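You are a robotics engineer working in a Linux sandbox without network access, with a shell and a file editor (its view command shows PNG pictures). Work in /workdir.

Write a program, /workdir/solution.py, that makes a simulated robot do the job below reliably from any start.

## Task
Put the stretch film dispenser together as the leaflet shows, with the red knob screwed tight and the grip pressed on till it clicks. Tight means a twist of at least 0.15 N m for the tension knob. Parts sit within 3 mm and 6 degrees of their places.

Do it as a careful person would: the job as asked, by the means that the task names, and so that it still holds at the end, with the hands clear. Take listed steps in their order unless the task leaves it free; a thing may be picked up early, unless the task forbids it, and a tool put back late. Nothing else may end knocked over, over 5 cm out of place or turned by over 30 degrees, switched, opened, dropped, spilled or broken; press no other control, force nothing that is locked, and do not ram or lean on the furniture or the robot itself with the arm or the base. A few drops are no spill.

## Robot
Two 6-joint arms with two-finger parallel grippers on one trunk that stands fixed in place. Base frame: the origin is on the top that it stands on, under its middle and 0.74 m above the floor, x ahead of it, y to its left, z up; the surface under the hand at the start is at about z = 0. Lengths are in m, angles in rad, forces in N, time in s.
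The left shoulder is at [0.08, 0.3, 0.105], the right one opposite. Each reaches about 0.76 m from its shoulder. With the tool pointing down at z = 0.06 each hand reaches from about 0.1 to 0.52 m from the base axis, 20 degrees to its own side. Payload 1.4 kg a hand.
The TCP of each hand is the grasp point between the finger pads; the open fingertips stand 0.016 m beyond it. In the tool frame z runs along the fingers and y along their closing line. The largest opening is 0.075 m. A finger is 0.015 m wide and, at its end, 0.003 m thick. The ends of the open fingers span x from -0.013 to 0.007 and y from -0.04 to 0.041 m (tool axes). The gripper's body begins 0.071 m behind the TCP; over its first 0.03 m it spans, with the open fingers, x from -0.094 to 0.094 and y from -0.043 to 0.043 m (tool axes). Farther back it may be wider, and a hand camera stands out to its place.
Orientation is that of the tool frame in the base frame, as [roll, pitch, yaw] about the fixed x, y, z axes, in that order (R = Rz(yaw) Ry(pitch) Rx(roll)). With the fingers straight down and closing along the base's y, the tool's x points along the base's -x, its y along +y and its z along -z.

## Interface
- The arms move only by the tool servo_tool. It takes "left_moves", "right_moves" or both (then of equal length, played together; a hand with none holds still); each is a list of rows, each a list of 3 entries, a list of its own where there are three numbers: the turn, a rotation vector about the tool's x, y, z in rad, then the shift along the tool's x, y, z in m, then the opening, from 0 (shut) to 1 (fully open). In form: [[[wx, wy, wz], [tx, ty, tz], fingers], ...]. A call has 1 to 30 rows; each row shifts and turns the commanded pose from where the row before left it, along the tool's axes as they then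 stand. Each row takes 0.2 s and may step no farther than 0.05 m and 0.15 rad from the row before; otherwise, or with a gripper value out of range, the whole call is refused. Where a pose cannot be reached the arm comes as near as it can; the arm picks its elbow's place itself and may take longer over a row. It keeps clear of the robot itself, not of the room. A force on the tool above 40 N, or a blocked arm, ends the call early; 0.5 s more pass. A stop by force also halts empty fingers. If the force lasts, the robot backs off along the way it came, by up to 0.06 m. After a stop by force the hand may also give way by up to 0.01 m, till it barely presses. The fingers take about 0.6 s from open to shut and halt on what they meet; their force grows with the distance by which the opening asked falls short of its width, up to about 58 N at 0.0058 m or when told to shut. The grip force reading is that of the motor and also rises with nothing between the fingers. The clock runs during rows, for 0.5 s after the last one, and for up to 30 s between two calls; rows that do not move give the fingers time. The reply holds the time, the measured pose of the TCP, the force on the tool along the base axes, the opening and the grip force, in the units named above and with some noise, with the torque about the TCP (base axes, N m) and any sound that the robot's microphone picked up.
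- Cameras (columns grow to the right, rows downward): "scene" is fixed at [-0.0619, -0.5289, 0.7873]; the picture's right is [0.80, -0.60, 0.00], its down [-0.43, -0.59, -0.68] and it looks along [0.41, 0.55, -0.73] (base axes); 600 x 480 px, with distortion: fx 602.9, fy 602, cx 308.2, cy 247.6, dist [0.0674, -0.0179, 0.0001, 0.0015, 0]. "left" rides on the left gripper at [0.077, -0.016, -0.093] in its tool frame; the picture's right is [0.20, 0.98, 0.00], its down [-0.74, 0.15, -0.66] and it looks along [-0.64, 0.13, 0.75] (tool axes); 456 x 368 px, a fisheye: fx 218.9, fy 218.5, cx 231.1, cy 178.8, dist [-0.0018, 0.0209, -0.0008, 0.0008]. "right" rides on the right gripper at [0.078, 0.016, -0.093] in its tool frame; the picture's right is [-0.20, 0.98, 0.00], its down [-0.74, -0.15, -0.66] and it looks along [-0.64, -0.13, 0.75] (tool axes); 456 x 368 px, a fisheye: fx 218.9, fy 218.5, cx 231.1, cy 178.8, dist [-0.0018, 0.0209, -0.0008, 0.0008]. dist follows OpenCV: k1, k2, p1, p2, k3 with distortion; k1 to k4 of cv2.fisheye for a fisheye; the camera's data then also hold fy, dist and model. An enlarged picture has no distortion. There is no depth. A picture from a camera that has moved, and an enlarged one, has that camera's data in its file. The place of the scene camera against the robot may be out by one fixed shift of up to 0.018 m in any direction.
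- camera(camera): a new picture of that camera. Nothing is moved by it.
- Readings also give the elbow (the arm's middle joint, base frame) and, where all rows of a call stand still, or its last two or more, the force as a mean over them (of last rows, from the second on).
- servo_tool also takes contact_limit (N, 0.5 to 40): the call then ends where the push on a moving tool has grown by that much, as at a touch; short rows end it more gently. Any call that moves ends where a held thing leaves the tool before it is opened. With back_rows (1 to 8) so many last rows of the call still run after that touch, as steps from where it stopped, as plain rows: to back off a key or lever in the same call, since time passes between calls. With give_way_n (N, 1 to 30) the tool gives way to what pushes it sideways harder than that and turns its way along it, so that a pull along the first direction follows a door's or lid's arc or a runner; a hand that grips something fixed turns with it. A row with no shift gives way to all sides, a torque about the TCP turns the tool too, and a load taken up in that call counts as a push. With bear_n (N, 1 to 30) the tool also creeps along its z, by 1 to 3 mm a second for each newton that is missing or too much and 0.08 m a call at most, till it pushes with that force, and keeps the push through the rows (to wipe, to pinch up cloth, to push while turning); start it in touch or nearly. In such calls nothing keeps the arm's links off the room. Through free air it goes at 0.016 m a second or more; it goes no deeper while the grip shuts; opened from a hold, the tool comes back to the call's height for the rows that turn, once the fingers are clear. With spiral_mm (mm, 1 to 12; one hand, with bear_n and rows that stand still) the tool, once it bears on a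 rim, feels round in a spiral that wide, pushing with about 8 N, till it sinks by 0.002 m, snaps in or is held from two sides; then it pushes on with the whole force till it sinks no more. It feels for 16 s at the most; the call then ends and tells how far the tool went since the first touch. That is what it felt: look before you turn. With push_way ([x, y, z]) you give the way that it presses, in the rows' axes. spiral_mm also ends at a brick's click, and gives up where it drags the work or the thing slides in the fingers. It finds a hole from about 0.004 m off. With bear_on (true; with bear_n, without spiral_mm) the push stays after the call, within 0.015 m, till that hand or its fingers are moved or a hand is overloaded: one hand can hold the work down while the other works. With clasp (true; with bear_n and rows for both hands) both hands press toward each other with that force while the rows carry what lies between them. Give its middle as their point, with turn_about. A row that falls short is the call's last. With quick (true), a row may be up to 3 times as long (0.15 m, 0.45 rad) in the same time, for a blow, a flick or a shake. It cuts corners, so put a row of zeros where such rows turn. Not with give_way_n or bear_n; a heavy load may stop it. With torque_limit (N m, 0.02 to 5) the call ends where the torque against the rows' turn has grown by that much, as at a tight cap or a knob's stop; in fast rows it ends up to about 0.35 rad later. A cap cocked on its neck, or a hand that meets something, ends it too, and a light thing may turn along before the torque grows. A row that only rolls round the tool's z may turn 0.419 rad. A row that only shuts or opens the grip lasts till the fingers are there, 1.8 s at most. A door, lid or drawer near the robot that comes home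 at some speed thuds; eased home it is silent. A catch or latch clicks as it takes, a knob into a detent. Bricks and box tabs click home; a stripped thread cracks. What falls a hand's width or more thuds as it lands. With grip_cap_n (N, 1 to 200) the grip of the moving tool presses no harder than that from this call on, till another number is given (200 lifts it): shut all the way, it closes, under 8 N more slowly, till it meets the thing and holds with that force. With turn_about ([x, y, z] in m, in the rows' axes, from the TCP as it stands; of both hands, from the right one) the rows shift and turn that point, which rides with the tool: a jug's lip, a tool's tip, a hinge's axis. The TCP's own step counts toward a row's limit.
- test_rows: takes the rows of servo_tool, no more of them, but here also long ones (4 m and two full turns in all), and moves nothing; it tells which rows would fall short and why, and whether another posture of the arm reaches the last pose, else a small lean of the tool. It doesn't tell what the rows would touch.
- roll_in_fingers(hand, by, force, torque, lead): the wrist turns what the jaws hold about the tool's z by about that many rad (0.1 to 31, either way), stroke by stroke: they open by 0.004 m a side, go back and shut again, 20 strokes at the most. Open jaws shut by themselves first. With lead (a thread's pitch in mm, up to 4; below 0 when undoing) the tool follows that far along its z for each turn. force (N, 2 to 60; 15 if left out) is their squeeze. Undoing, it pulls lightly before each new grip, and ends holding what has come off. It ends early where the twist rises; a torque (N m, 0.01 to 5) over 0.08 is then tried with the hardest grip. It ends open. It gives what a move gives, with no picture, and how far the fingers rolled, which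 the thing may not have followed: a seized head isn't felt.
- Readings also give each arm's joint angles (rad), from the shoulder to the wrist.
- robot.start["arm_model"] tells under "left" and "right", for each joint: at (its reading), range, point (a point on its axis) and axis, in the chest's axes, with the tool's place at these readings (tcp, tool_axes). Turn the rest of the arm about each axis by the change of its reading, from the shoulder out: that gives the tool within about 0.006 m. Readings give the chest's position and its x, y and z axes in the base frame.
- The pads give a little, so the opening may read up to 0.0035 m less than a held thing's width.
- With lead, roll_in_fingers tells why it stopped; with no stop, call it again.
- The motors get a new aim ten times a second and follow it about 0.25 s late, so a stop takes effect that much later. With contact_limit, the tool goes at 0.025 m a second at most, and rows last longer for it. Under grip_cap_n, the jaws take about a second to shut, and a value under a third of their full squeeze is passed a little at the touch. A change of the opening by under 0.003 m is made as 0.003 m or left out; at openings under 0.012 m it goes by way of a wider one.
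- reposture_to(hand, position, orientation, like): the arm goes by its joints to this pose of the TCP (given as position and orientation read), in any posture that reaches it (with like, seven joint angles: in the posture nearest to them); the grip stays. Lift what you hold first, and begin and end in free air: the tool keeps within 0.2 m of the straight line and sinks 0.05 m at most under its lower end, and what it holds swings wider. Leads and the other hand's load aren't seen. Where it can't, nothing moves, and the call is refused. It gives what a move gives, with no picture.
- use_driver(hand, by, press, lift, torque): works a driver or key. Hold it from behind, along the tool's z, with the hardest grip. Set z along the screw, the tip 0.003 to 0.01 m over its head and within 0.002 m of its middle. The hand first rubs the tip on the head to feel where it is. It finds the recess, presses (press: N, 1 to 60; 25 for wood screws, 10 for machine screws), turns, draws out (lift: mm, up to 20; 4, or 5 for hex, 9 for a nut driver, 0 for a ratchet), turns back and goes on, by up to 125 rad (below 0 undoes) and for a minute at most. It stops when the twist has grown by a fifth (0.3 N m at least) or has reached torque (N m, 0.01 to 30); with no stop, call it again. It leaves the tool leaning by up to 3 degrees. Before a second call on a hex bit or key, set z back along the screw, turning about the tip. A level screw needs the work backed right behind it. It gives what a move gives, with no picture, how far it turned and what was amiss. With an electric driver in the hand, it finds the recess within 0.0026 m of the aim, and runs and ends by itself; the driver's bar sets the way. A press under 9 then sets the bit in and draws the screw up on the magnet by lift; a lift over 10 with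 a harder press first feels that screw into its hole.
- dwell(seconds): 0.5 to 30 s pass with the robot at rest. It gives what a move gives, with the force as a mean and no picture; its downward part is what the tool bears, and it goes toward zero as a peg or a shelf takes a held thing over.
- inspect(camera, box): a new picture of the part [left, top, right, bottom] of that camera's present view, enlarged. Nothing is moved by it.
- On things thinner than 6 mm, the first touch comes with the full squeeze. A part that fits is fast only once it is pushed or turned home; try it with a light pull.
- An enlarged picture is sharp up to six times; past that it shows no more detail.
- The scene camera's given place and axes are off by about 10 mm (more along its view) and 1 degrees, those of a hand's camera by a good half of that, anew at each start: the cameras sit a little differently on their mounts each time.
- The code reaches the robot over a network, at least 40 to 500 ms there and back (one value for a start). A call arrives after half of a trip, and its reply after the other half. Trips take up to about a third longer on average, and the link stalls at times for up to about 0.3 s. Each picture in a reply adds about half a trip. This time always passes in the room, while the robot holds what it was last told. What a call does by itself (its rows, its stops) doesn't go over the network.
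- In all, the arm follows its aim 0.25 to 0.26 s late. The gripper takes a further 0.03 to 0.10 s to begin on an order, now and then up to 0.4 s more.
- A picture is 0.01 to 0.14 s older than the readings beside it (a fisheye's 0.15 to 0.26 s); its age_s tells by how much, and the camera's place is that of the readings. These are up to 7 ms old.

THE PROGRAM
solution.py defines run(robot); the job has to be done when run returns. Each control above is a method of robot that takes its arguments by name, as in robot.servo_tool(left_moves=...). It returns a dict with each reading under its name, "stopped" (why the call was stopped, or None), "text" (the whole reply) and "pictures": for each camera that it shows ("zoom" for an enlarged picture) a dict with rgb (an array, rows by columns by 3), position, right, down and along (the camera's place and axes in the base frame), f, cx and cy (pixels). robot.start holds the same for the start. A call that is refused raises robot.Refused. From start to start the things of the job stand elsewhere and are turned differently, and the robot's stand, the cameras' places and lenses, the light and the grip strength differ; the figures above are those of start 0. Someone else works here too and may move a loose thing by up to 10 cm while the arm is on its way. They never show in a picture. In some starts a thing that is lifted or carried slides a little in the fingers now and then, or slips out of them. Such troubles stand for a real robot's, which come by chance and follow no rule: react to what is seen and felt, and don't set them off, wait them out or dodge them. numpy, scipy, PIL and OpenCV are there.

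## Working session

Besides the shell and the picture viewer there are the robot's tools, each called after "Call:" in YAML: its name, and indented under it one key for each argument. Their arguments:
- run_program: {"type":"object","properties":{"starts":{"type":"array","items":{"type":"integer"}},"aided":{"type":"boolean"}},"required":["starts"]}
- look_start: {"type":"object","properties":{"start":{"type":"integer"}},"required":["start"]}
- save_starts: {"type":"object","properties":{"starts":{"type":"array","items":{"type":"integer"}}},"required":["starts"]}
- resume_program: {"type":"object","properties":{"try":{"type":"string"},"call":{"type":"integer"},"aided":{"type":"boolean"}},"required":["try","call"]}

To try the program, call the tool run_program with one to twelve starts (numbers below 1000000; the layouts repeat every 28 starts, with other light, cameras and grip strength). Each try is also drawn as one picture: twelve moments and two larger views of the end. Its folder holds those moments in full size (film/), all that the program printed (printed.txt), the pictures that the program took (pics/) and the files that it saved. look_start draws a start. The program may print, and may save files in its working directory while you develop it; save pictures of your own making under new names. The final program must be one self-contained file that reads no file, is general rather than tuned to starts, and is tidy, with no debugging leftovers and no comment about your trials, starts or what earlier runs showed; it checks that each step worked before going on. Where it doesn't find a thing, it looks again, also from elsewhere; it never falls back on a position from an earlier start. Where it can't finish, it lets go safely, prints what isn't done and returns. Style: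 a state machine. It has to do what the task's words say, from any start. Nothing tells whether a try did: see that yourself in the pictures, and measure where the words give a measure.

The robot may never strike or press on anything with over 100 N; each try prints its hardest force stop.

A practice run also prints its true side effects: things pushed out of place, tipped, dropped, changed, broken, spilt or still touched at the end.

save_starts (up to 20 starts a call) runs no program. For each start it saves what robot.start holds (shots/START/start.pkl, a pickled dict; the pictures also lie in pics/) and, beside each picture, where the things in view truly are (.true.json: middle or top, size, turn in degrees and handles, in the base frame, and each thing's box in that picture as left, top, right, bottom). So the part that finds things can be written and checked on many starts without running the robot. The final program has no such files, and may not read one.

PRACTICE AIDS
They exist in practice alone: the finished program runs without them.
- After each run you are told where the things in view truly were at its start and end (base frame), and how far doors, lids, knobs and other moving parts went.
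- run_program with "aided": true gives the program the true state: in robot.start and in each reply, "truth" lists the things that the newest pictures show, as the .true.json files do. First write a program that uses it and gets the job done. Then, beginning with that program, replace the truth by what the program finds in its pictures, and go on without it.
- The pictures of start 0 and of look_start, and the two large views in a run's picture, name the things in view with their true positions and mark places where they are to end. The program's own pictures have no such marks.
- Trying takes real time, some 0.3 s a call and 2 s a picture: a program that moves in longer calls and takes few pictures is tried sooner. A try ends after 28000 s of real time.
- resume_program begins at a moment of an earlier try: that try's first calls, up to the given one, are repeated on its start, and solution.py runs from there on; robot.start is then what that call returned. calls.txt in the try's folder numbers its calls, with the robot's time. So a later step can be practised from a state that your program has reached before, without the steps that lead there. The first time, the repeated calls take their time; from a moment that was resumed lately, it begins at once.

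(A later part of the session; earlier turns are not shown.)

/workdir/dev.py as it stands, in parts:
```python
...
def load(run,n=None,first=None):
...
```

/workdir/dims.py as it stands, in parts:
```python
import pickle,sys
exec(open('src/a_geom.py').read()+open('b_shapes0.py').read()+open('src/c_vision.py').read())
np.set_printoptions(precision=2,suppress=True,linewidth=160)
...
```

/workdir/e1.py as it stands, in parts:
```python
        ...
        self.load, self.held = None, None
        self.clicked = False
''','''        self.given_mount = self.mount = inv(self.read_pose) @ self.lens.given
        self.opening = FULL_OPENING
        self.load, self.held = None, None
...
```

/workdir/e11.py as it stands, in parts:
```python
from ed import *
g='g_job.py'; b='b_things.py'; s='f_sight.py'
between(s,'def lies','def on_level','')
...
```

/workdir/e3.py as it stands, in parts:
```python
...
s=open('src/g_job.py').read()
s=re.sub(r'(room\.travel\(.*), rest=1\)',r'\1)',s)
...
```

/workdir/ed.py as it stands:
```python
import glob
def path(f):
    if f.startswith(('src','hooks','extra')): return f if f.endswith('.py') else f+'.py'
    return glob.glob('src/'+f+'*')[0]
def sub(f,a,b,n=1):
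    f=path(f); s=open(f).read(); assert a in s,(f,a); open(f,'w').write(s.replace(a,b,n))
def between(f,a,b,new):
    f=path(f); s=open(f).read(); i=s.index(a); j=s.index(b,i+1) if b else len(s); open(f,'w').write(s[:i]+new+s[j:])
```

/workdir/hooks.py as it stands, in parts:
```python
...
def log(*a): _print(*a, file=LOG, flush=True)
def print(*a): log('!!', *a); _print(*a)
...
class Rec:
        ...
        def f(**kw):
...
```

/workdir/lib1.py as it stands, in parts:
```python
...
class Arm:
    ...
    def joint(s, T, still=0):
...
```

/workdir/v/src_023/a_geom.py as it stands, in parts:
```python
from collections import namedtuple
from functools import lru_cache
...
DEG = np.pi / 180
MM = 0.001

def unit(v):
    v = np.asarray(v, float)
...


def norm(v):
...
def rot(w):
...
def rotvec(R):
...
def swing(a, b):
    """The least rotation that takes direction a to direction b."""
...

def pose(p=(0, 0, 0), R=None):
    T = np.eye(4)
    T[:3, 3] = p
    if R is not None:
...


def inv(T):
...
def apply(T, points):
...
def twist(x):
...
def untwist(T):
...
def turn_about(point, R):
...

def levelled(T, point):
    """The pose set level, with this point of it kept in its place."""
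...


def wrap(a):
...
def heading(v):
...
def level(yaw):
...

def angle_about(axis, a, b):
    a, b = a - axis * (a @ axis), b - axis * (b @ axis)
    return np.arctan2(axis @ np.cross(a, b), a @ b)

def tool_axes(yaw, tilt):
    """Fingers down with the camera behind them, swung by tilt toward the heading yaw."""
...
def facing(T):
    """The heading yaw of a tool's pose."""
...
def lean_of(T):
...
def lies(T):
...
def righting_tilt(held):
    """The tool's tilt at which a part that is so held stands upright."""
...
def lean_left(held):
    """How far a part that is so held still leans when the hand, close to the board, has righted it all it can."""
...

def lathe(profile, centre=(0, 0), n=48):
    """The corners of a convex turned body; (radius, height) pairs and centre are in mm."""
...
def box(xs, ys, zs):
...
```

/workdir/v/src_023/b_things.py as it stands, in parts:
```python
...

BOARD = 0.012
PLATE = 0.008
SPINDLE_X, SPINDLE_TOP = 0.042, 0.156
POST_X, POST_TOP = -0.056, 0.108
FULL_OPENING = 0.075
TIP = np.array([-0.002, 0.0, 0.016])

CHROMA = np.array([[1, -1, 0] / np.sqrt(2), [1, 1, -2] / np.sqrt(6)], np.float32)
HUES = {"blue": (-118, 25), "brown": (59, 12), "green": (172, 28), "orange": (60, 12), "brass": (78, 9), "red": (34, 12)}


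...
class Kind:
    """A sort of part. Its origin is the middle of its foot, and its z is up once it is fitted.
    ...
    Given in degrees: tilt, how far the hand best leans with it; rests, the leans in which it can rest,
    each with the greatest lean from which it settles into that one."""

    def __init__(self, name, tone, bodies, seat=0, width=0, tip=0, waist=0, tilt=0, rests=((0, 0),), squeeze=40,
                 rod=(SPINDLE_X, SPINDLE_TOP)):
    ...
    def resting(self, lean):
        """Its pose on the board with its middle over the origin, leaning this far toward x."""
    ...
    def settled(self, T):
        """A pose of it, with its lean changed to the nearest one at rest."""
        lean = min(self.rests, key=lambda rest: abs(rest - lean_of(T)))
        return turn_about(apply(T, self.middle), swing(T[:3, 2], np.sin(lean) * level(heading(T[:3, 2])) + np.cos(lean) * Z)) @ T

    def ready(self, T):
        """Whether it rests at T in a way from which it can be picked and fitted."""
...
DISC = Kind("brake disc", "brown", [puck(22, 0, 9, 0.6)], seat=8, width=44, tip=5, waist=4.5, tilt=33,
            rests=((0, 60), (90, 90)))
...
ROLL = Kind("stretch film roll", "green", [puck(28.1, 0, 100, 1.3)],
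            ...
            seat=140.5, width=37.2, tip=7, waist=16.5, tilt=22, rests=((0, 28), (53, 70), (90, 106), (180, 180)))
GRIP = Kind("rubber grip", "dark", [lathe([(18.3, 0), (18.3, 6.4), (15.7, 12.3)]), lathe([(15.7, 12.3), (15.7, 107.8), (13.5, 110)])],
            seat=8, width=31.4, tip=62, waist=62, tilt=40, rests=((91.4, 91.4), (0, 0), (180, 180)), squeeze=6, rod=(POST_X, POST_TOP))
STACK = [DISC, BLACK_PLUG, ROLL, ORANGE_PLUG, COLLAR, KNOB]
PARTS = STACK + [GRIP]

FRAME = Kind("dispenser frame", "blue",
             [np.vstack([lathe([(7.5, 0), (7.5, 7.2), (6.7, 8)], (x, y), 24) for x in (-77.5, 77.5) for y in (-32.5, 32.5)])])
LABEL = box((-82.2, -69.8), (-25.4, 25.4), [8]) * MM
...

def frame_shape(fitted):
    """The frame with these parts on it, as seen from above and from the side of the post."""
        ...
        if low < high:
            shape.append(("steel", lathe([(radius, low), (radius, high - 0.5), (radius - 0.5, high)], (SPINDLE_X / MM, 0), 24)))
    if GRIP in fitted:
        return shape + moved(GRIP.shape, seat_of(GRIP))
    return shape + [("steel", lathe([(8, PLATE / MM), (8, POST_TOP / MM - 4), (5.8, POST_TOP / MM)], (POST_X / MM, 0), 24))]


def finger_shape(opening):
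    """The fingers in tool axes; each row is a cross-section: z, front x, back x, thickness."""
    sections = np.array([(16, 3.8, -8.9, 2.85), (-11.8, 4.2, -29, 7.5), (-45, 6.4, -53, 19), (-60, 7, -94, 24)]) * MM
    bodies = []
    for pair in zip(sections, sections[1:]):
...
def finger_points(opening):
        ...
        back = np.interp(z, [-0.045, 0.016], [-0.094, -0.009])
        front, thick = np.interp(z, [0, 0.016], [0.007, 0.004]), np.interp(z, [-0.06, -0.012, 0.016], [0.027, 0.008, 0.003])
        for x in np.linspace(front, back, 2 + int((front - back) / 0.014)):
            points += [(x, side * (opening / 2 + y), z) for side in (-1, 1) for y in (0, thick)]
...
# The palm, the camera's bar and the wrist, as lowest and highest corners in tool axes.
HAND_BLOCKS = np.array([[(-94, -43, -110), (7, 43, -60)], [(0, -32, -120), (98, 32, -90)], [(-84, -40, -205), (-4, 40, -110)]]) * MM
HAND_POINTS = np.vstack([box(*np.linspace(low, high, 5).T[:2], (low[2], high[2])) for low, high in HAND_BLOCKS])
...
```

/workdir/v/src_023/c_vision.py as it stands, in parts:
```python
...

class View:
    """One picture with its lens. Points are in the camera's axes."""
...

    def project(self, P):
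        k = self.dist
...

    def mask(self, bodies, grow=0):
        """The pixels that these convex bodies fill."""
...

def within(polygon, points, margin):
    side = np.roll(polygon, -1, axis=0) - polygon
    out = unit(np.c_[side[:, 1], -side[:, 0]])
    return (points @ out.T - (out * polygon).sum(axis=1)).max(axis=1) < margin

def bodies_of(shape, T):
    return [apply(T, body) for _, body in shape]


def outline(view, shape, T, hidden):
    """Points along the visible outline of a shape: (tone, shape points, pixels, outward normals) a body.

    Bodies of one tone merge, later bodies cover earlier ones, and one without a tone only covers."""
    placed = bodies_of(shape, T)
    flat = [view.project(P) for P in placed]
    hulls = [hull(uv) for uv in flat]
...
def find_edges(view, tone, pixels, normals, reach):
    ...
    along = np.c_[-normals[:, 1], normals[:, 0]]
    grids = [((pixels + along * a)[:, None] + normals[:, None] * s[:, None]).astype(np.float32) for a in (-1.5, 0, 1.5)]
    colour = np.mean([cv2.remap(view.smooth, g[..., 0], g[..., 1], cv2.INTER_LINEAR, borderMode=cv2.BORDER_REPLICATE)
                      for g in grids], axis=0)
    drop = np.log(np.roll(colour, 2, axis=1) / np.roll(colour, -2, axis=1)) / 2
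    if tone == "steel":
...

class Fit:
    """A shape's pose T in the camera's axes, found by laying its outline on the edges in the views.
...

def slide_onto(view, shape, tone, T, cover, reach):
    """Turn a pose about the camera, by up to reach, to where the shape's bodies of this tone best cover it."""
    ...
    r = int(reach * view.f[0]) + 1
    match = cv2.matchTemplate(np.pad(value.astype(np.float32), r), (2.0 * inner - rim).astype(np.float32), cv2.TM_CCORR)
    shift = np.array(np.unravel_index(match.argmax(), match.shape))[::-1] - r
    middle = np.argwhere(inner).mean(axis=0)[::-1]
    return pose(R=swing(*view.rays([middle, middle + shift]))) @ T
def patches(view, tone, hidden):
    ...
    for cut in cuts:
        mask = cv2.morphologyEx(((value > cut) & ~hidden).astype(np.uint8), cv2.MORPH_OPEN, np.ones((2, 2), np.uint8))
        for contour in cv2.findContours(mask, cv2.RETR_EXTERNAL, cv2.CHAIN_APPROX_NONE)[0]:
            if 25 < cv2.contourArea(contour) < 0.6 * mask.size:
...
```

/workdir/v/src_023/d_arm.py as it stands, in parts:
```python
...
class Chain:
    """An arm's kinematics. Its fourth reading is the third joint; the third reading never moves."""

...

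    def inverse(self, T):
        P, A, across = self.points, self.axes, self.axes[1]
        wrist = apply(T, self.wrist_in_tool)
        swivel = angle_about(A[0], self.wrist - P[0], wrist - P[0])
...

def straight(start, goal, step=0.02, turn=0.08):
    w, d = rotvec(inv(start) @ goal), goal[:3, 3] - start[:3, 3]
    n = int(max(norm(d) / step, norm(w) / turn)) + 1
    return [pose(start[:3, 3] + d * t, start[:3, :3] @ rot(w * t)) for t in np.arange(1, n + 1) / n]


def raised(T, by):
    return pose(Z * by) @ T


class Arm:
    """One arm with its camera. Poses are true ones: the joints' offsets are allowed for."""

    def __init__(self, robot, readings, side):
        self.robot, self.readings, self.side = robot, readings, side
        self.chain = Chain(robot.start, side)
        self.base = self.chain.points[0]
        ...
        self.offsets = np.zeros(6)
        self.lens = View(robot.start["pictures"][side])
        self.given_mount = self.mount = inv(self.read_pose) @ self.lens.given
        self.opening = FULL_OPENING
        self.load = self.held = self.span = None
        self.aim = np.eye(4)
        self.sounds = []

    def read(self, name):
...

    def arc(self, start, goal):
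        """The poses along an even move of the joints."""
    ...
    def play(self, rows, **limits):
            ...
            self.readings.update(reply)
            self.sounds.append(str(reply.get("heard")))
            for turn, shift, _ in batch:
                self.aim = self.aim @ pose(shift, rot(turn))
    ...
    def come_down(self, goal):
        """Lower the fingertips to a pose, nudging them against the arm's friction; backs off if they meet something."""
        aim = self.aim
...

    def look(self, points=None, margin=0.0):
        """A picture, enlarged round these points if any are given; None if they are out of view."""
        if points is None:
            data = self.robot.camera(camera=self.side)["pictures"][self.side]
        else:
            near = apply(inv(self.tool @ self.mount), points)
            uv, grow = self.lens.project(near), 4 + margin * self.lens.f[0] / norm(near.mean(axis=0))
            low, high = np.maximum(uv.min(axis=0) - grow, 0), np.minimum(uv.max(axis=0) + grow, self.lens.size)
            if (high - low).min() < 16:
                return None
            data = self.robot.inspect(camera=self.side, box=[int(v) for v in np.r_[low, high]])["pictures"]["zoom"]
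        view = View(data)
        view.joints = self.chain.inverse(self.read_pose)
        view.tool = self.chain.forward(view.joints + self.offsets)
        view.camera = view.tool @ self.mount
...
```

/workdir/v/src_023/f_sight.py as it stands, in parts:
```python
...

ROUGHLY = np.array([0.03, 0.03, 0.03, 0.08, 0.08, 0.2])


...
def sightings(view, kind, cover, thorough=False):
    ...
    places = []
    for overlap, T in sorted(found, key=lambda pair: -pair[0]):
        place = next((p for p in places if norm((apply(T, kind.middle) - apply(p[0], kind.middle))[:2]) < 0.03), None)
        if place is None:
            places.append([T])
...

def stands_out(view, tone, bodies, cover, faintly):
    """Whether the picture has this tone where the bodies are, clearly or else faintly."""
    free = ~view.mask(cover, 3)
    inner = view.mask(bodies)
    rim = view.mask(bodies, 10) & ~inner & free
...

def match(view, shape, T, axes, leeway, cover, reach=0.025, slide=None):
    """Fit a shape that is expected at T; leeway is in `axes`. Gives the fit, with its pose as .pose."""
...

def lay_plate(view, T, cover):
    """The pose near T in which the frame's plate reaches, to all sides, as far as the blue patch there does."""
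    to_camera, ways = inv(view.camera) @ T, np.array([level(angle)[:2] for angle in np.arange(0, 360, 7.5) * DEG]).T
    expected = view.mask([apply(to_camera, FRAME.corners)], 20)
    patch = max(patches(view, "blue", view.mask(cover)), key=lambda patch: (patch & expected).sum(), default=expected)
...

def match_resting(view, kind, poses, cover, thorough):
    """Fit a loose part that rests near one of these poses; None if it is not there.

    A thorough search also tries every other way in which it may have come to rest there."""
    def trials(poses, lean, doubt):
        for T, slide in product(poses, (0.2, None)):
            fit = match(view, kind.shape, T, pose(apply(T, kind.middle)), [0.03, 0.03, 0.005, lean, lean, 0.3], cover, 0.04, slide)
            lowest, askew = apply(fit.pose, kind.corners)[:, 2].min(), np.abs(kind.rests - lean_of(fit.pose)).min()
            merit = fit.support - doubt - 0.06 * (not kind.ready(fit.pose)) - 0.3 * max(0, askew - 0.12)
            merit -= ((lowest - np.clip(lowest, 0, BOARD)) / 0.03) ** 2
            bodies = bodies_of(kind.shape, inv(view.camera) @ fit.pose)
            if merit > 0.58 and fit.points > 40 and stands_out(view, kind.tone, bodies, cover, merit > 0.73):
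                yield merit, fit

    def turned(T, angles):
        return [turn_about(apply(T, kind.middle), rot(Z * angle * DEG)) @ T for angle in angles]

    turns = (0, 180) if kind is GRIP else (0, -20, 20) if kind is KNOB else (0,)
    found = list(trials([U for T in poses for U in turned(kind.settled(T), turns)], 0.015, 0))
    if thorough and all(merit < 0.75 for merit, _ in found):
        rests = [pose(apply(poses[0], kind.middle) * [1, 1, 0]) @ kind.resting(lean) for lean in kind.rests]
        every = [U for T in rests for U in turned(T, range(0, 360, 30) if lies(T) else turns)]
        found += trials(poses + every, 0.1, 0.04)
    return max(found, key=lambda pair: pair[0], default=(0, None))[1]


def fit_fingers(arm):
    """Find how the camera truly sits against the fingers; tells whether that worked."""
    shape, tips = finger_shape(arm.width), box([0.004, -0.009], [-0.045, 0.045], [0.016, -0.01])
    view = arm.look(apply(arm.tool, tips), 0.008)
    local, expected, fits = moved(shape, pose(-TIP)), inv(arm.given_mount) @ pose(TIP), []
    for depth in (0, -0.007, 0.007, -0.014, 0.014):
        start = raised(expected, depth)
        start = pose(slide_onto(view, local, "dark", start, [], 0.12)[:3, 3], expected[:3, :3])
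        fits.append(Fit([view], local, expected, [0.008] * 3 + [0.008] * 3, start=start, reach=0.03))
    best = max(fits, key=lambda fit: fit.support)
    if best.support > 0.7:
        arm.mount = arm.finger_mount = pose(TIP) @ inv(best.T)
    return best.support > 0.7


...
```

```bash
cd /workdir && cat > /tmp/r1.py <<'EOF'
from ed import *
# ---- a_geom
sub('a_geom','from collections import namedtuple','''"""Put a stretch film dispenser together with two arms.

As the leaflet shows, the brake disc, the black plug, the roll, the orange plug, the collar and the knob go onto the
thin spindle; the knob is screwed tight, and the rubber grip is pressed onto the thick post till it clicks.

All things are found by laying the outlines of their shapes on the hand cameras' pictures. The arms' own errors are
learnt at the start from views of the frame. The left hand fits the spindle's parts and the right hand the grip, while
the other hand's camera watches from the side. A part that is out of reach, boxed in or fallen over is first set down
elsewhere. Job is the state machine; Eyes measures, Planner chooses poses, and Room finds free ways.
"""
from collections import namedtuple''')
sub('a_geom','''def angle_about(axis, a, b):
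''','''def angle_about(axis, a, b):
    """The angle from a to b round an axis."""
''')
sub('a_geom','''def pose(p=(0, 0, 0), R=None):
''','''def pose(p=(0, 0, 0), R=None):
    """A place and a rotation as one 4 x 4 matrix."""
''')
sub('a_geom','''def levelled(T, point):''','''def raised(T, by):
    return pose(Z * by) @ T


def spun(T, point, angle):
    """The pose turned about the vertical through a point."""
    return turn_about(point, rot(Z * angle)) @ T


def levelled(T, point):''')
sub('a_geom','''def lathe(profile''','''def straight(start, goal, step=0.02, turn=0.08):
    """The poses along a straight move."""
    w, d = rotvec(inv(start) @ goal), goal[:3, 3] - start[:3, 3]
    n = int(max(norm(d) / step, norm(w) / turn)) + 1
    return [pose(start[:3, 3] + d * t, start[:3, :3] @ rot(w * t)) for t in np.arange(1, n + 1) / n]


def lathe(profile''')
between('d_arm','def straight(','class Arm:','')
# ---- b_things
sub('b_things','''BOARD = 0.012
PLATE = 0.008
''','''# The board's top is in the base frame. The other measures are in the dispenser frame's own axes, which have their
# origin under the middle of its plate and x toward the spindle. TIP is between the fingertips, in tool axes.
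BOARD = 0.012
PLATE = 0.008
''')
sub('b_things','''CHROMA = np.array''','''# Each colour's direction in the plane of chroma and how far it may be off, in degrees.
CHROMA = np.array''')
sub('b_things','''HUES = {"blue": (-118, 25), "brown": (59, 12), "green": (172, 28), "orange": (60, 12), "brass": (78, 9), "red": (34, 12)}''',
'''HUES = {"blue": (-118, 25), "brown": (59, 12), "green": (172, 28),
        "orange": (60, 12), "brass": (78, 9), "red": (34, 12)}''')
sub('b_things','''    each with the greatest lean from which it settles into that one."""
''','''    each with the greatest lean from which it settles into that one.
    Its shape is a list of convex bodies, each with its tone; its solids are simpler ones for keeping clear of it."""
''')
sub('b_things','''        return turn_about(apply(T, self.middle), swing(T[:3, 2], np.sin(lean) * level(heading(T[:3, 2])) + np.cos(lean) * Z)) @ T
''','''        axis = np.sin(lean) * level(heading(T[:3, 2])) + np.cos(lean) * Z
        return turn_about(apply(T, self.middle), swing(T[:3, 2], axis)) @ T
''')
sub('b_things','''GRIP = Kind("rubber grip", "dark", [lathe([(18.3, 0), (18.3, 6.4), (15.7, 12.3)]), lathe([(15.7, 12.3), (15.7, 107.8), (13.5, 110)])],
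            seat=8, width=31.4, tip=62, waist=62, tilt=40, rests=((91.4, 91.4), (0, 0), (180, 180)), squeeze=6, rod=(POST_X, POST_TOP))''',
'''GRIP = Kind("rubber grip", "dark",
            [lathe([(18.3, 0), (18.3, 6.4), (15.7, 12.3)]), lathe([(15.7, 12.3), (15.7, 107.8), (13.5, 110)])],
            seat=8, width=31.4, tip=62, waist=62, tilt=40, rests=((91.4, 91.4), (0, 0), (180, 180)),
            squeeze=6, rod=(POST_X, POST_TOP))''')
sub('b_things','''             [np.vstack([lathe([(7.5, 0), (7.5, 7.2), (6.7, 8)], (x, y), 24) for x in (-77.5, 77.5) for y in (-32.5, 32.5)])])''',
'''             [np.vstack([lathe([(7.5, 0), (7.5, 7.2), (6.7, 8)], corner, 24)
                         for corner in product((-77.5, 77.5), (-32.5, 32.5))])])''')
sub('b_things','''            shape.append(("steel", lathe([(radius, low), (radius, high - 0.5), (radius - 0.5, high)], (SPINDLE_X / MM, 0), 24)))
''','''            profile = [(radius, low), (radius, high - 0.5), (radius - 0.5, high)]
            shape.append(("steel", lathe(profile, (SPINDLE_X / MM, 0), 24)))
''')
sub('b_things','''    return shape + [("steel", lathe([(8, PLATE / MM), (8, POST_TOP / MM - 4), (5.8, POST_TOP / MM)], (POST_X / MM, 0), 24))]
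''','''    profile = [(8, PLATE / MM), (8, POST_TOP / MM - 4), (5.8, POST_TOP / MM)]
    return shape + [("steel", lathe(profile, (POST_X / MM, 0), 24))]
''')
sub('b_things','''    """The fingers in tool axes; each row is a cross-section: z, front x, back x, thickness."""
    sections = np.array([(16, 3.8, -8.9, 2.85), (-11.8, 4.2, -29, 7.5), (-45, 6.4, -53, 19), (-60, 7, -94, 24)]) * MM
''','''    """The fingers in tool axes; each section gives z, front x, back x and thickness."""
    sections = np.array([(16, 3.8, -8.9, 2.85), (-11.8, 4.2, -29, 7.5), (-45, 6.4, -53, 19), (-60, 7, -94, 24)]) * MM
''')
sub('b_things','''        front, thick = np.interp(z, [0, 0.016], [0.007, 0.004]), np.interp(z, [-0.06, -0.012, 0.016], [0.027, 0.008, 0.003])
''','''        front = np.interp(z, [0, 0.016], [0.007, 0.004])
        thick = np.interp(z, [-0.06, -0.012, 0.016], [0.027, 0.008, 0.003])
''')
between('b_things','HAND_BLOCKS = ',None,'''HAND_BLOCKS = MM * np.array([[(-94, -43, -110), (7, 43, -60)],
                             [(0, -32, -120), (98, 32, -90)],
                             [(-84, -40, -205), (-4, 40, -110)]])
HAND_POINTS = np.vstack([box(*np.linspace(low, high, 5).T[:2], (low[2], high[2])) for low, high in HAND_BLOCKS])
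ROD_BALLS = np.array([(x, 0, z, radius) for x, _, _, radius, _, top in RODS
                      for z in np.linspace(0.02, top - radius, 20)])


''')
sub('b_things','''def frame_shape(fitted):''','''def bodies_of(shape, T):
    return [apply(T, body) for _, body in shape]


def plain(shape):
    """The shape with no regard to its colours: any edge counts for it."""
    return [("steel", body) for _, body in shape]


def frame_shape(fitted):''')
# ---- c_vision
between('c_vision','class View:','    def project','''Fit = namedtuple("Fit", "pose support points view")


class Lens:
    """A camera's optics. Points are in the camera's axes."""

    def __init__(self, data):
        self.size = np.array(data["rgb"].shape[1::-1])
        axes = np.array([data["right"], data["down"], data["along"]]).T
        self.given = pose(data["position"], Rotation.from_matrix(axes).as_matrix())
        self.f = np.array([data["f"], data.get("fy", data["f"])])
        self.centre = np.array([data["cx"], data["cy"]])
        self.dist = np.array(data.get("dist", np.zeros(5)), float)
        self.fisheye = data.get("model") == "fisheye"

''')
sub('c_vision','''    def mask(self, bodies, grow=0):''','''
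class View(Lens):
    """A picture from an arm's camera, with the poses that the arm had."""

    def __init__(self, data, arm):
        super().__init__(data)
        self.arm, self.joints, self.tool = arm, arm.chain.inverse(arm.read_pose), arm.tool
        self.camera = self.tool @ arm.mount
        self.fingers = bodies_of(finger_shape(arm.width), inv(arm.mount))
        self.smooth = cv2.GaussianBlur(data["rgb"].astype(np.float32), (0, 0), 0.8) + 12
        levels = np.log(self.smooth)
        self.light, chroma = levels.mean(axis=2), levels @ CHROMA.T
        grey = (norm(chroma) < 0.2) & (self.light > 3.8) & (self.light < 5.4)
        self.chroma = chroma - (np.median(chroma[grey], axis=0) if grey.sum() > 100 else 0)

    def mask(self, bodies, grow=0):''')
sub('c_vision','''def bodies_of(shape, T):
    return [apply(T, body) for _, body in shape]


''','')
sub('c_vision','''def within(polygon, points, margin):
''','''def within(polygon, points, margin):
    """Which points lie in a convex polygon that is grown by a margin."""
''')
sub('c_vision','''    grids = [((pixels + along * a)[:, None] + normals[:, None] * s[:, None]).astype(np.float32) for a in (-1.5, 0, 1.5)]
    colour = np.mean([cv2.remap(view.smooth, g[..., 0], g[..., 1], cv2.INTER_LINEAR, borderMode=cv2.BORDER_REPLICATE)
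                      for g in grids], axis=0)
''','''    grids = [np.float32((pixels + along * a)[:, None] + normals[:, None] * s[:, None]) for a in (-1.5, 0, 1.5)]
    colour = np.mean([cv2.remap(view.smooth, g[..., 0], g[..., 1], cv2.INTER_LINEAR, borderMode=cv2.BORDER_REPLICATE)
                      for g in grids], axis=0)
''')
between('c_vision','class Fit:','def slide_onto','''def fit_outline(view, shape, expected, leeway, cover, start, reach):
    """Find a shape's pose in the camera's axes, from start on, by laying its outline on the edges within reach (rad).

    leeway holds how far it may be from `expected` along and about its own axes; cover holds bodies in front of it.
    The fit's support is the share of the visible outline that lies on edges, and points is their number."""
    hidden, stiff = view.mask(cover, 2 + int(0.006 * view.f[0])), np.diag(1 / np.square(leeway))
    x = untwist(inv(expected) @ start)
    for share in (1, 0.7, 0.5, 0.3, 0.2, 0.1, 0, 0):
        span, rows = int(max(3, reach * share * view.f[0])), []
        nudged = [expected @ twist(x + d) for d in np.r_[np.zeros((1, 6)), np.eye(6) * 1e-6]]
        for tone, points, pixels, normals in outline(view, shape, nudged[0], hidden):
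            flat = [view.project(apply(T, points)) for T in nudged]
            slopes = np.array([((uv - flat[0]) * normals).sum(axis=1) for uv in flat[1:]]).T * 1e6
            rows.append((slopes, *find_edges(view, tone, pixels, normals, span)))
        if sum(len(row[0]) for row in rows) < 12:
            return Fit(nudged[0], 0.0, 0, view)
        J, off, clear = (np.concatenate(column) for column in zip(*rows))
        step = np.zeros(6)
        for width in max(0.9, span / 4) * np.array([3, 2, 1.5, 1, 1, 1]):
            weight = clear / (1 + ((off - J @ step) / width) ** 2) ** 2 / 4
            step = np.linalg.solve(J.T @ (J * weight[:, None]) + stiff, J.T @ (weight * off) - stiff @ x)
        x = x + step
    on_edge = (np.abs(off - J @ step) < 1.5) & (clear > 0.3)
    return Fit(expected @ twist(x), on_edge.mean(), int(on_edge.sum()), view)


def best_of(fits):
    return max(fits, key=lambda fit: fit.support)


''')
sub('c_vision','''    match = cv2.matchTemplate(np.pad(value.astype(np.float32), r), (2.0 * inner - rim).astype(np.float32), cv2.TM_CCORR)
    shift = np.array(np.unravel_index(match.argmax(), match.shape))[::-1] - r
''','''    score = cv2.matchTemplate(np.pad(np.float32(value), r), np.float32(2.0 * inner - rim), cv2.TM_CCORR)
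    shift = np.array(np.unravel_index(score.argmax(), score.shape))[::-1] - r
''')
sub('c_vision','''        mask = cv2.morphologyEx(((value > cut) & ~hidden).astype(np.uint8), cv2.MORPH_OPEN, np.ones((2, 2), np.uint8))
''','''        mask = cv2.morphologyEx(np.uint8((value > cut) & ~hidden), cv2.MORPH_OPEN, np.ones((2, 2), np.uint8))
''')
# ---- d_arm
sub('d_arm','''    """An arm's kinematics. Its fourth reading is the third joint; the third reading never moves."""''','''    """An arm's kinematics. Of its seven joint readings the third stands for no joint."""''')
sub('d_arm','''    def inverse(self, T):
''','''    def inverse(self, T):
        """The joints' angles for a pose of the tool; None if it is too far or too near."""
''')
sub('d_arm','''    """One arm with its camera. Poses are true ones: the joints' offsets are allowed for."""''','''    """One arm with its camera. Poses are true ones: the joints' offsets are allowed for.

    mount is the camera's pose in the tool. load is the kind of the part in the fingers, held is its pose in the tool
    and span its width. aim sums up the rows that were sent."""''')
sub('d_arm','''        self.lens = View(robot.start["pictures"][side])
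        self.given_mount = self.mount = inv(self.read_pose) @ self.lens.given
''','''        self.lens = Lens(robot.start["pictures"][side])
        self.given_mount = self.finger_mount = self.mount = inv(self.read_pose) @ self.lens.given
''')
sub('d_arm','''        self.sounds = []
''','''        self.clicked = False
        self.other = None
''')
sub('d_arm','''            self.sounds.append(str(reply.get("heard")))
''','''            self.clicked |= any(sound in str(reply.get("heard")) for sound in ("snap", "click"))
''')
sub('d_arm','''    def arc(self, start, goal):''','''    def squared(self, T):
        """The pose turned to face away from the arm's foot."""
        return spun(T, T[:3, 3], self.bearing(T[:3, 3]) - facing(T))

    def aloft(self, T, height):
        """The pose at this height at least, leaning as far as the arm needs; None if that cannot be reached."""
        if T[2, 3] >= height:
            return T if self.slack(T) > -0.5 else None
        across = np.cross(level(self.bearing(T[:3, 3])), Z)
        for lean in np.r_[0:50:5, -5:-35:-5] * DEG:
            higher = pose([T[0, 3], T[1, 3], height], rot(across * lean) @ T[:3, :3])
            if self.slack(higher) > 0.12:
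                return higher
        return None

    def outstretched(self, yaw, reach, lean, height):
        """A pose over the board at this reach from the arm's foot; yaw, to its own side, and lean are in degrees."""
        yaw = self.outward * yaw * DEG
        return self.aloft(pose(self.base * [1, 1, 0] + reach * level(yaw), tool_axes(yaw, lean * DEG)), height)

    def arc(self, start, goal):''')
sub('d_arm','''        """Lower the fingertips to a pose, nudging them against the arm's friction; backs off if they meet something."""''','''        """Lower the fingertips to a pose, nudging them against the arm's friction; backs off if they are blocked."""''')
between('d_arm','    def look(',None,'''    def look(self, points=None, margin=0.0):
        """A picture, enlarged round these points if any are given; None if they are out of view."""
        if points is None:
            return View(self.robot.camera(camera=self.side)["pictures"][self.side], self)
        near = apply(inv(self.tool @ self.mount), points)
        uv, grow = self.lens.project(near), 4 + margin * self.lens.f[0] / norm(near.mean(axis=0))
        low, high = np.maximum(uv.min(axis=0) - grow, 0), np.minimum(uv.max(axis=0) + grow, self.lens.size)
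        if (high - low).min() < 16:
            return None
        reply = self.robot.inspect(camera=self.side, box=[int(v) for v in np.r_[low, high]])
        return View(reply["pictures"]["zoom"], self)


''')
EOF
python3 - <<'EOF'
import sys; sys.path.insert(0,'/workdir'); exec(open('/tmp/r1.py').read())
EOF
cat > src/e_room.py <<'EOF'
# ---------------------------------------------------------------- room to move

def distance(points, solid):
    """From points to an upright rounded block (x, half length, half width, rounding, bottom, top)."""
    x, length, width, rounding, low, high = solid
    side = norm(np.maximum(np.abs(points[:, :2] - [x, 0]) - [length, width], 0)) - rounding
    up = np.maximum(low - points[:, 2], points[:, 2] - high)
    return (np.hypot(np.maximum(side, 0), np.maximum(up, 0)) + np.minimum(np.maximum(side, up), 0)).min()


class Room:
    """Where the things are, and the ways for a hand between them.

    loose holds the poses of the parts that lie about, fitted lists those on the frame, and knob is the knob's pose
    once it is on the spindle. A travelling hand stays above floor, which is high while things are still unknown."""

    def __init__(self):
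        self.loose = {}
        self.fitted = []
        self.frame = self.knob = None
        self.floor = BOARD + SPINDLE_TOP

    def things(self):
        """Each known thing with its pose."""
        known = dict(self.loose)
        if self.frame is not None:
            known.update({kind: self.frame @ seat_of(kind) for kind in self.fitted})
            known[FRAME] = self.frame
        return known

    def middle(self, kind):
        return apply(self.loose[kind], kind.middle)

    def is_on_rod(self, kind, T):
        """Whether a part at T has its rod through it."""
        return norm(apply(inv(self.frame @ seat_of(kind)) @ T, kind.middle)[:2]) < 0.015

    def gap(self, points, skip=()):
        """The least distance from points to the things, and to the space behind the board where the hands never go."""
        gaps = [1.0]
        for kind, T in self.things().items():
            if kind not in skip:
                local = apply(inv(T), points)
                gaps += [distance(local, solid) for solid in kind.solids]
        if self.frame is not None:
            ahead, aside, z = self.frame[0, 3] + 0.177 - points[:, 0], points[:, 1] - self.frame[1, 3], points[:, 2]
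            gaps += [np.max([ahead + 0.005, aside + 0.29, z - 0.08], axis=0).min(),
                     np.max([0.94 * (ahead + 0.36 * z), -0.26 - aside, z - 0.27], axis=0).min()]
        return min(gaps)

    def margins(self, arm, T, opening, skip=(), flying=False, load=()):
        """How far the hand keeps from its joints' ends, its own foot, the board and the things at a pose.

        Only while flying do the fingers and the points of the load have to keep off the board."""
        body = apply(T, HAND_POINTS)
        points = apply(T, np.vstack([HAND_POINTS, finger_points(round(opening, 3)), *load]))
        own_foot = distance(points - arm.base * [1, 1, 0], (0, 0, 0, 0.07, 0, 0.16))
        gaps = [self.gap(points, skip)]
        if self.frame is not None:
            rods = apply(inv(T) @ self.frame, ROD_BALLS[:, :3])
            gaps += [(norm(rods - np.clip(rods, *block)) - ROD_BALLS[:, 3]).min() for block in HAND_BLOCKS]
        height = (points if flying else body)[:, 2].min() - self.floor
        return np.array([arm.slack(T) - 0.07, own_foot, height, min(gaps)])

    def flying_margins(self, arm, T):
        if arm.load is None:
            return self.margins(arm, T, arm.opening, flying=True)
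        return self.margins(arm, T, arm.span, flying=True, load=[apply(arm.held, arm.load.corners[::6])])

    def clearance(self, arm, T, opening, skip=()):
        """How clear the hand is at a pose; below zero if it collides or is out of reach."""
        return self.margins(arm, T, opening, skip).min() if arm.slack(T) > 0 else -1.0

    def flight(self, arm, T):
        """The same for a hand that is on its way, with what it holds."""
        return self.flying_margins(arm, T).min()

    def route(self, arm, goal):
        """The freest way to a pose, over the things where needed, and by how much it is less free than wished."""
        start, best = arm.tool, (None, 1.0)
        plain_ways = [(height, False) for height in np.r_[0, np.arange(0.08, 0.33, 0.04)]]
        for height, squared in plain_ways + [(height, True) for height in (0.16, 0.2, 0.24, 0.28)]:
            up, over = (arm.aloft(arm.squared(T) if squared else T, height) for T in (start, goal))
            if up is None or over is None:
                continue
            join = arm.arc if squared else lambda a, b: [] if a is b else straight(a, b, 0.025)
            path = join(start, up) + arm.arc(up, over) + join(over, goal)
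            gaps = np.array([self.flying_margins(arm, T) for T in [start] + path])
            places = np.array([T[:3, 3] for T in [start] + path])[:, None]
            wished = np.minimum(gaps[0] + 0.2 * norm(places - places[0]), gaps[-1] + 0.2 * norm(places - places[-1]))
            lack = (np.minimum(wished - 0.003, 0.025) - gaps).max()
            if lack < best[1] and (lack <= 0 or (gaps >= np.minimum(gaps[0], 0.001)).all()):
                best = (path, lack)
            if lack <= 0:
                break
        return best

    def travel(self, arm, goal):
        path = None if goal is None else self.route(arm, goal)[0]
        if path is None:
            raise Setback(f"there is no free way for the {arm.side} arm")
        if not arm.follow(path, rest=1):
            raise Setback(f"the {arm.side} arm was stopped on its way")

    def vantages(self, arm, target, distances, tilts, sights, clear):
        """Free poses from which the camera sees a point.

        Each sight is in degrees off the tool's z: toward the fingertips, and aside."""
        found = []
        for far, tilt, (ahead, aside), turn in product(distances, tilts, sights, range(-60, 61, 15)):
            R = tool_axes(arm.bearing(target) + turn * DEG, tilt * DEG)
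            T = pose(target - R @ (far * rot(-Y * ahead * DEG) @ rot(X * aside * DEG) @ Z + arm.mount[:3, 3]), R)
            if arm.slack(T) > 0.15 and self.flight(arm, T) > clear:
                found.append(T)
        return found


EOF
```

```text
(no output)
```

```bash
cd /workdir && cat > /tmp/r2.py <<'EOF'
from ed import *
sub('f_sight','''ROUGHLY = np.array([0.03, 0.03, 0.03, 0.08, 0.08, 0.2])
''','''# How far the frame may be, along and about its axes, from where an arm that is not yet calibrated expects it.
ROUGHLY = np.array([0.03, 0.03, 0.03, 0.08, 0.08, 0.2])
''')
sub('f_sight','''    for overlap, T in sorted(found, key=lambda pair: -pair[0]):
        place = next((p for p in places if norm((apply(T, kind.middle) - apply(p[0], kind.middle))[:2]) < 0.03), None)
''','''    for T in ranked(found):
        place = next((p for p in places if norm((apply(T, kind.middle) - apply(p[0], kind.middle))[:2]) < 0.03), None)
''')
sub('a_geom','''def unit(v):''','''def ranked(pairs):
    """The things from (merit, thing) pairs, best first."""
    return [thing for _, thing in sorted(pairs, key=lambda pair: -pair[0])]


def unit(v):''')
between('f_sight','def match(view','def lay_plate','''def match(view, shape, T, axes, leeway, cover, reach, slide=None):
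    """Fit a shape that is expected at T, with its leeway in `axes`; the fit's pose is in the base frame.

    With slide, the shape is first moved along the level, by up to that angle of view, onto a patch of its tone."""
    local, expected = moved(shape, inv(axes) @ T), inv(view.camera) @ axes
    start = expected
    if slide:
        slid = slide_onto(view, local, shape[0][0], expected, cover, slide)[:3, 3]
        up = expected[:3, 2]
        start = pose(slid * (expected[:3, 3] @ up) / (slid @ up), expected[:3, :3])
    fit = fit_outline(view, local, expected, leeway, cover, start, reach)
    return fit._replace(pose=view.camera @ fit.pose @ inv(axes) @ T)


''')
sub('f_sight','''    to_camera, ways = inv(view.camera) @ T, np.array([level(angle)[:2] for angle in np.arange(0, 360, 7.5) * DEG]).T
''','''    to_camera, ways = inv(view.camera) @ T, np.array([level(angle * DEG)[:2] for angle in np.arange(0, 360, 7.5)]).T
''')
sub('f_sight','''def stands_out(view, tone, bodies, cover, faintly):
    """Whether the picture has this tone where the bodies are, clearly or else faintly."""
    free = ~view.mask(cover, 3)
''','''def stands_out(view, tone, shape, T, cover, faintly):
    """Whether the picture has this tone where a shape is, clearly or else faintly."""
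    bodies, free = bodies_of(shape, inv(view.camera) @ T), ~view.mask(cover, 3)
''')
between('f_sight','def match_resting',None,'''def match_resting(view, kind, poses, cover, thorough):
    """Fit a loose part that rests near one of these poses; None if it is not there.

    A thorough search also tries every other way in which it may have come to rest there."""
    def trials(poses, lean, doubt):
        for T, slide in product(poses, (0.2, None)):
            leeway = [0.03, 0.03, 0.005, lean, lean, 0.3]
            fit = match(view, kind.shape, T, pose(apply(T, kind.middle)), leeway, cover, 0.04, slide)
            lowest, askew = apply(fit.pose, kind.corners)[:, 2].min(), np.abs(kind.rests - lean_of(fit.pose)).min()
            merit = fit.support - doubt - 0.06 * (not kind.ready(fit.pose)) - 0.3 * max(0, askew - 0.12)
            merit -= ((lowest - np.clip(lowest, 0, BOARD)) / 0.03) ** 2
            likely = merit > 0.58 and fit.points > 40
            if likely and stands_out(view, kind.tone, kind.shape, fit.pose, cover, faintly=merit > 0.73):
                yield merit, fit

    def turned(T, angles):
        return [spun(T, apply(T, kind.middle), angle * DEG) for angle in angles]

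    turns = (0, 180) if kind is GRIP else (0, -20, 20) if kind is KNOB else (0,)
    found = list(trials([U for T in poses for U in turned(kind.settled(T), turns)], 0.015, 0))
    if thorough and all(merit < 0.75 for merit, _ in found):
        rests = [pose(apply(poses[0], kind.middle) * [1, 1, 0]) @ kind.resting(lean) for lean in kind.rests]
        every = [U for T in rests for U in turned(T, range(0, 360, 30) if lies(T) else turns)]
        found += trials(poses + every, 0.1, 0.04)
    return next(iter(ranked(found)), None)


def see_fingers(arm):
    """Find how the camera truly sits against the fingers; tells whether that worked."""
    view = arm.look(apply(arm.tool, box([0.004, -0.009], [-0.045, 0.045], [0.016, -0.01])), 0.008)
    local, expected, fits = moved(finger_shape(arm.width), pose(-TIP)), inv(arm.given_mount) @ pose(TIP), []
    for depth in (0, -0.007, 0.007, -0.014, 0.014):
        slid = slide_onto(view, local, "dark", raised(expected, depth), [], 0.12)
        fits.append(fit_outline(view, local, expected, [0.008] * 6, [], pose(slid[:3, 3], expected[:3, :3]), 0.03))
    best = best_of(fits)
    if best.support > 0.7:
        arm.mount = arm.finger_mount = pose(TIP) @ inv(best.pose)
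    return best.support > 0.7


def calibrate(arms, fits, frame):
    """Set the joints' offsets and the cameras' mounts so that all fits of the frame agree; gives its pose."""
    sights = [(arms.index(fit.view.arm), fit.view.joints, inv(fit.view.camera) @ fit.pose) for fit in fits]

    def unpack(x):
        errors = x[3:].reshape(len(arms), 9)
        mounts = [turn_about(TIP, rot(error[6:])) @ arm.finger_mount for arm, error in zip(arms, errors)]
        return pose([x[0], x[1], BOARD], rot(Z * x[2])), errors[:, :6], mounts

    def misfits(x):
        T, offsets, mounts = unpack(x)
        return np.array([untwist(inv(T) @ arms[k].chain.forward(joints + offsets[k]) @ mounts[k] @ seen)
                         for k, joints, seen in sights]) / ([0.0015] * 3 + [0.006] * 3)

    spread = np.r_[[10] * 3, ([0.04] * 6 + [0.008] * 3) * len(arms)]
    x = np.r_[frame[:2, 3], heading(frame[:3, 0]), np.zeros(9 * len(arms))]
    x = least_squares(lambda x: np.r_[misfits(x).ravel(), x / spread], x, loss="soft_l1", f_scale=2, x_scale=0.01).x
    frame, offsets, mounts = unpack(x)
    for arm, offset, mount in zip(arms, offsets, mounts):
        arm.offsets, arm.mount = offset, mount
    return frame


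class Eyes:
    """Measures things with the hands' cameras and notes them in the room; thorough also allows for fallen parts."""

    def __init__(self, room):
        self.room, self.thorough = room, False

    def cover(self, view, kind=None, T=None):
        """What may hide a thing at T, or else all that is known, as bodies in the camera's axes."""
        def in_front(points, by):
            eye = view.camera[:2, 3]
            return T is None or norm(points[..., :2] - eye).min() < norm(apply(T, kind.middle)[:2] - eye) - by

        bodies = [body for other, U in self.room.loose.items() if other is not kind
                  for body in bodies_of(other.shape, U) if in_front(body, 0.02)]
        if self.room.frame is not None and kind is not FRAME:
            standing = frame_shape(self.room.fitted)[2:]
            bodies += [body for body in bodies_of(standing, self.room.frame) if in_front(body.mean(axis=0), 0.01)]
        for holder in (view.arm, view.arm.other):
            if holder.load not in (None, kind):
                bodies += bodies_of(holder.load.shape, holder.tool @ holder.held)
        return view.fingers + [apply(inv(view.camera), body) for body in bodies]

    def see_frame(self, arm, T, rough=False, behind=()):
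        """Fit the frame, which stands near T, maybe behind some bodies; None if it is not seen well."""
        shape = frame_shape(self.room.fitted)
        view = arm.look(np.vstack(bodies_of(shape, T))[::5], 0.035 if rough else 0.008)
        if view is None:
            return None
        cover = self.cover(view, FRAME, T) + [apply(inv(view.camera), body) for body in behind]
        if rough:
            starts = [lay_plate(view, U, cover) for U in (T, T @ pose(R=rot(Z * np.pi)))]
            fit = best_of(match(view, shape, U, U, ROUGHLY, cover, reach) for U in starts for reach in (0.04, 0.09))
            return fit if fit.support > 0.7 and fit.points > 80 else None
        leeway = [0.005, 0.005, 0.005, 0.012, 0.012, 0.02]
        fit = best_of(match(view, shape, T, T, leeway, cover, reach) for reach in (0.02, 0.05, 0.09))
        return fit if fit.points > 45 and fit.support > (0.6 if fit.points > 80 else 0.7) else None

    def see_rod(self, arm):
        """Fit the bare part of the held part's rod alone; None if it is not seen well."""
        kind, T = arm.load, self.room.frame
        shape = [(tone, body) for tone, body in frame_shape(self.room.fitted)
                 if tone == "steel" and body[0, 0] * kind.rod_x > 0]
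        view = arm.look(np.vstack(bodies_of(shape, T)), 0.012) if shape else None
        if view is None:
            return None
        tip, cover = T @ seat_of(kind, kind.rod_top), self.cover(view, FRAME, T)
        across = unit(np.cross(tip[:3, 3] - view.camera[:3, 3], Z))
        shifts = [pose(across * shift) for shift in np.arange(-9, 9.1, 1.5) * MM]
        fit = best_of(match(view, shape, S @ T, S @ tip, [0.003] * 3 + [0.01, 0.01, 0.001], cover, 0.015)
                      for S in shifts)
        return fit if fit.support > 0.68 and fit.points > 30 else None

    def see_loose(self, arm, kind, poses):
        """Measure a part that rests near one of these poses, off its rod; tells whether it was there."""
        view = arm.look(apply(poses[0], kind.corners), 0.015)
        fit = view and match_resting(view, kind, poses, self.cover(view, kind, poses[0]), self.thorough)
        if not fit or self.room.is_on_rod(kind, fit.pose):
            return False
        self.room.loose[kind] = fit.pose
        return True

    def see_neighbours(self, arm, kind):
        """Measure anew the loose parts that are near this one."""
        room = self.room
        for other in list(room.loose):
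            if other is not kind and norm(room.middle(other) - room.middle(kind)) < 0.15:
                self.see_loose(arm, other, [room.loose[other]])

    def scan(self, arm, kinds):
        """Look for parts in a wide picture from where the hand is."""
        view = arm.look()
        for kind in kinds:
            self.room.loose.pop(kind, None)
        for kind in kinds:
            for poses in sightings(view, kind, self.cover(view), self.thorough):
                if self.see_loose(arm, kind, poses):
                    break

    def see_load(self, arm, least_support):
        """Measure how the part sits in the fingers, in which it may have slid and swung; tells whether it was seen."""
        kind, T, tip, across = arm.load, arm.tool @ arm.held, apply(arm.tool, TIP), arm.tool[:3, 1]
        slid = [raised(turn_about(tip, rot(across * swung * DEG)) @ T, -down * MM)
                for down in (0, 8, 16, 24, 32) for swung in (0, -14, 14)]
        best, leeway = None, [0.008, 0.002, 0.008, 0.015, 0.12, 0.015]
        for guesses in ([T], slid):
            view = arm.look(np.vstack([apply(U, kind.corners) for U in guesses]), 0.008)
            if view is None or abs(arm.width - arm.span) > 0.008:
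                return False
            for U, reach in product(guesses, (0.025, 0.08)):
                fit = match(view, arm.load_shape, U, view.tool @ pose(TIP), leeway, view.fingers, reach)
                if best is None or fit.support > best.support + 0.05 * (U is not T):
                    best = fit
            if best.support > 0.75:
                break
        if best.support > least_support:
            arm.held = inv(arm.tool) @ best.pose
        return best.support > least_support

    def see_from_side(self, arm, T):
        """The pose in the frame of the part that an arm holds near T, as the other arm's camera sees it."""
        frame = self.see_frame(arm.other, self.room.frame)
        view = frame and arm.other.look(apply(frame.pose @ T, arm.load.corners), 0.012)
        if not view:
            return None
        expected = frame.pose @ T
        cover = view.fingers + bodies_of(finger_shape(arm.width), inv(view.camera) @ expected @ inv(arm.held))
        fit = best_of(match(view, arm.load_shape, expected, expected, [0.003] * 3 + [0.05, 0.05, 0.02], cover, reach)
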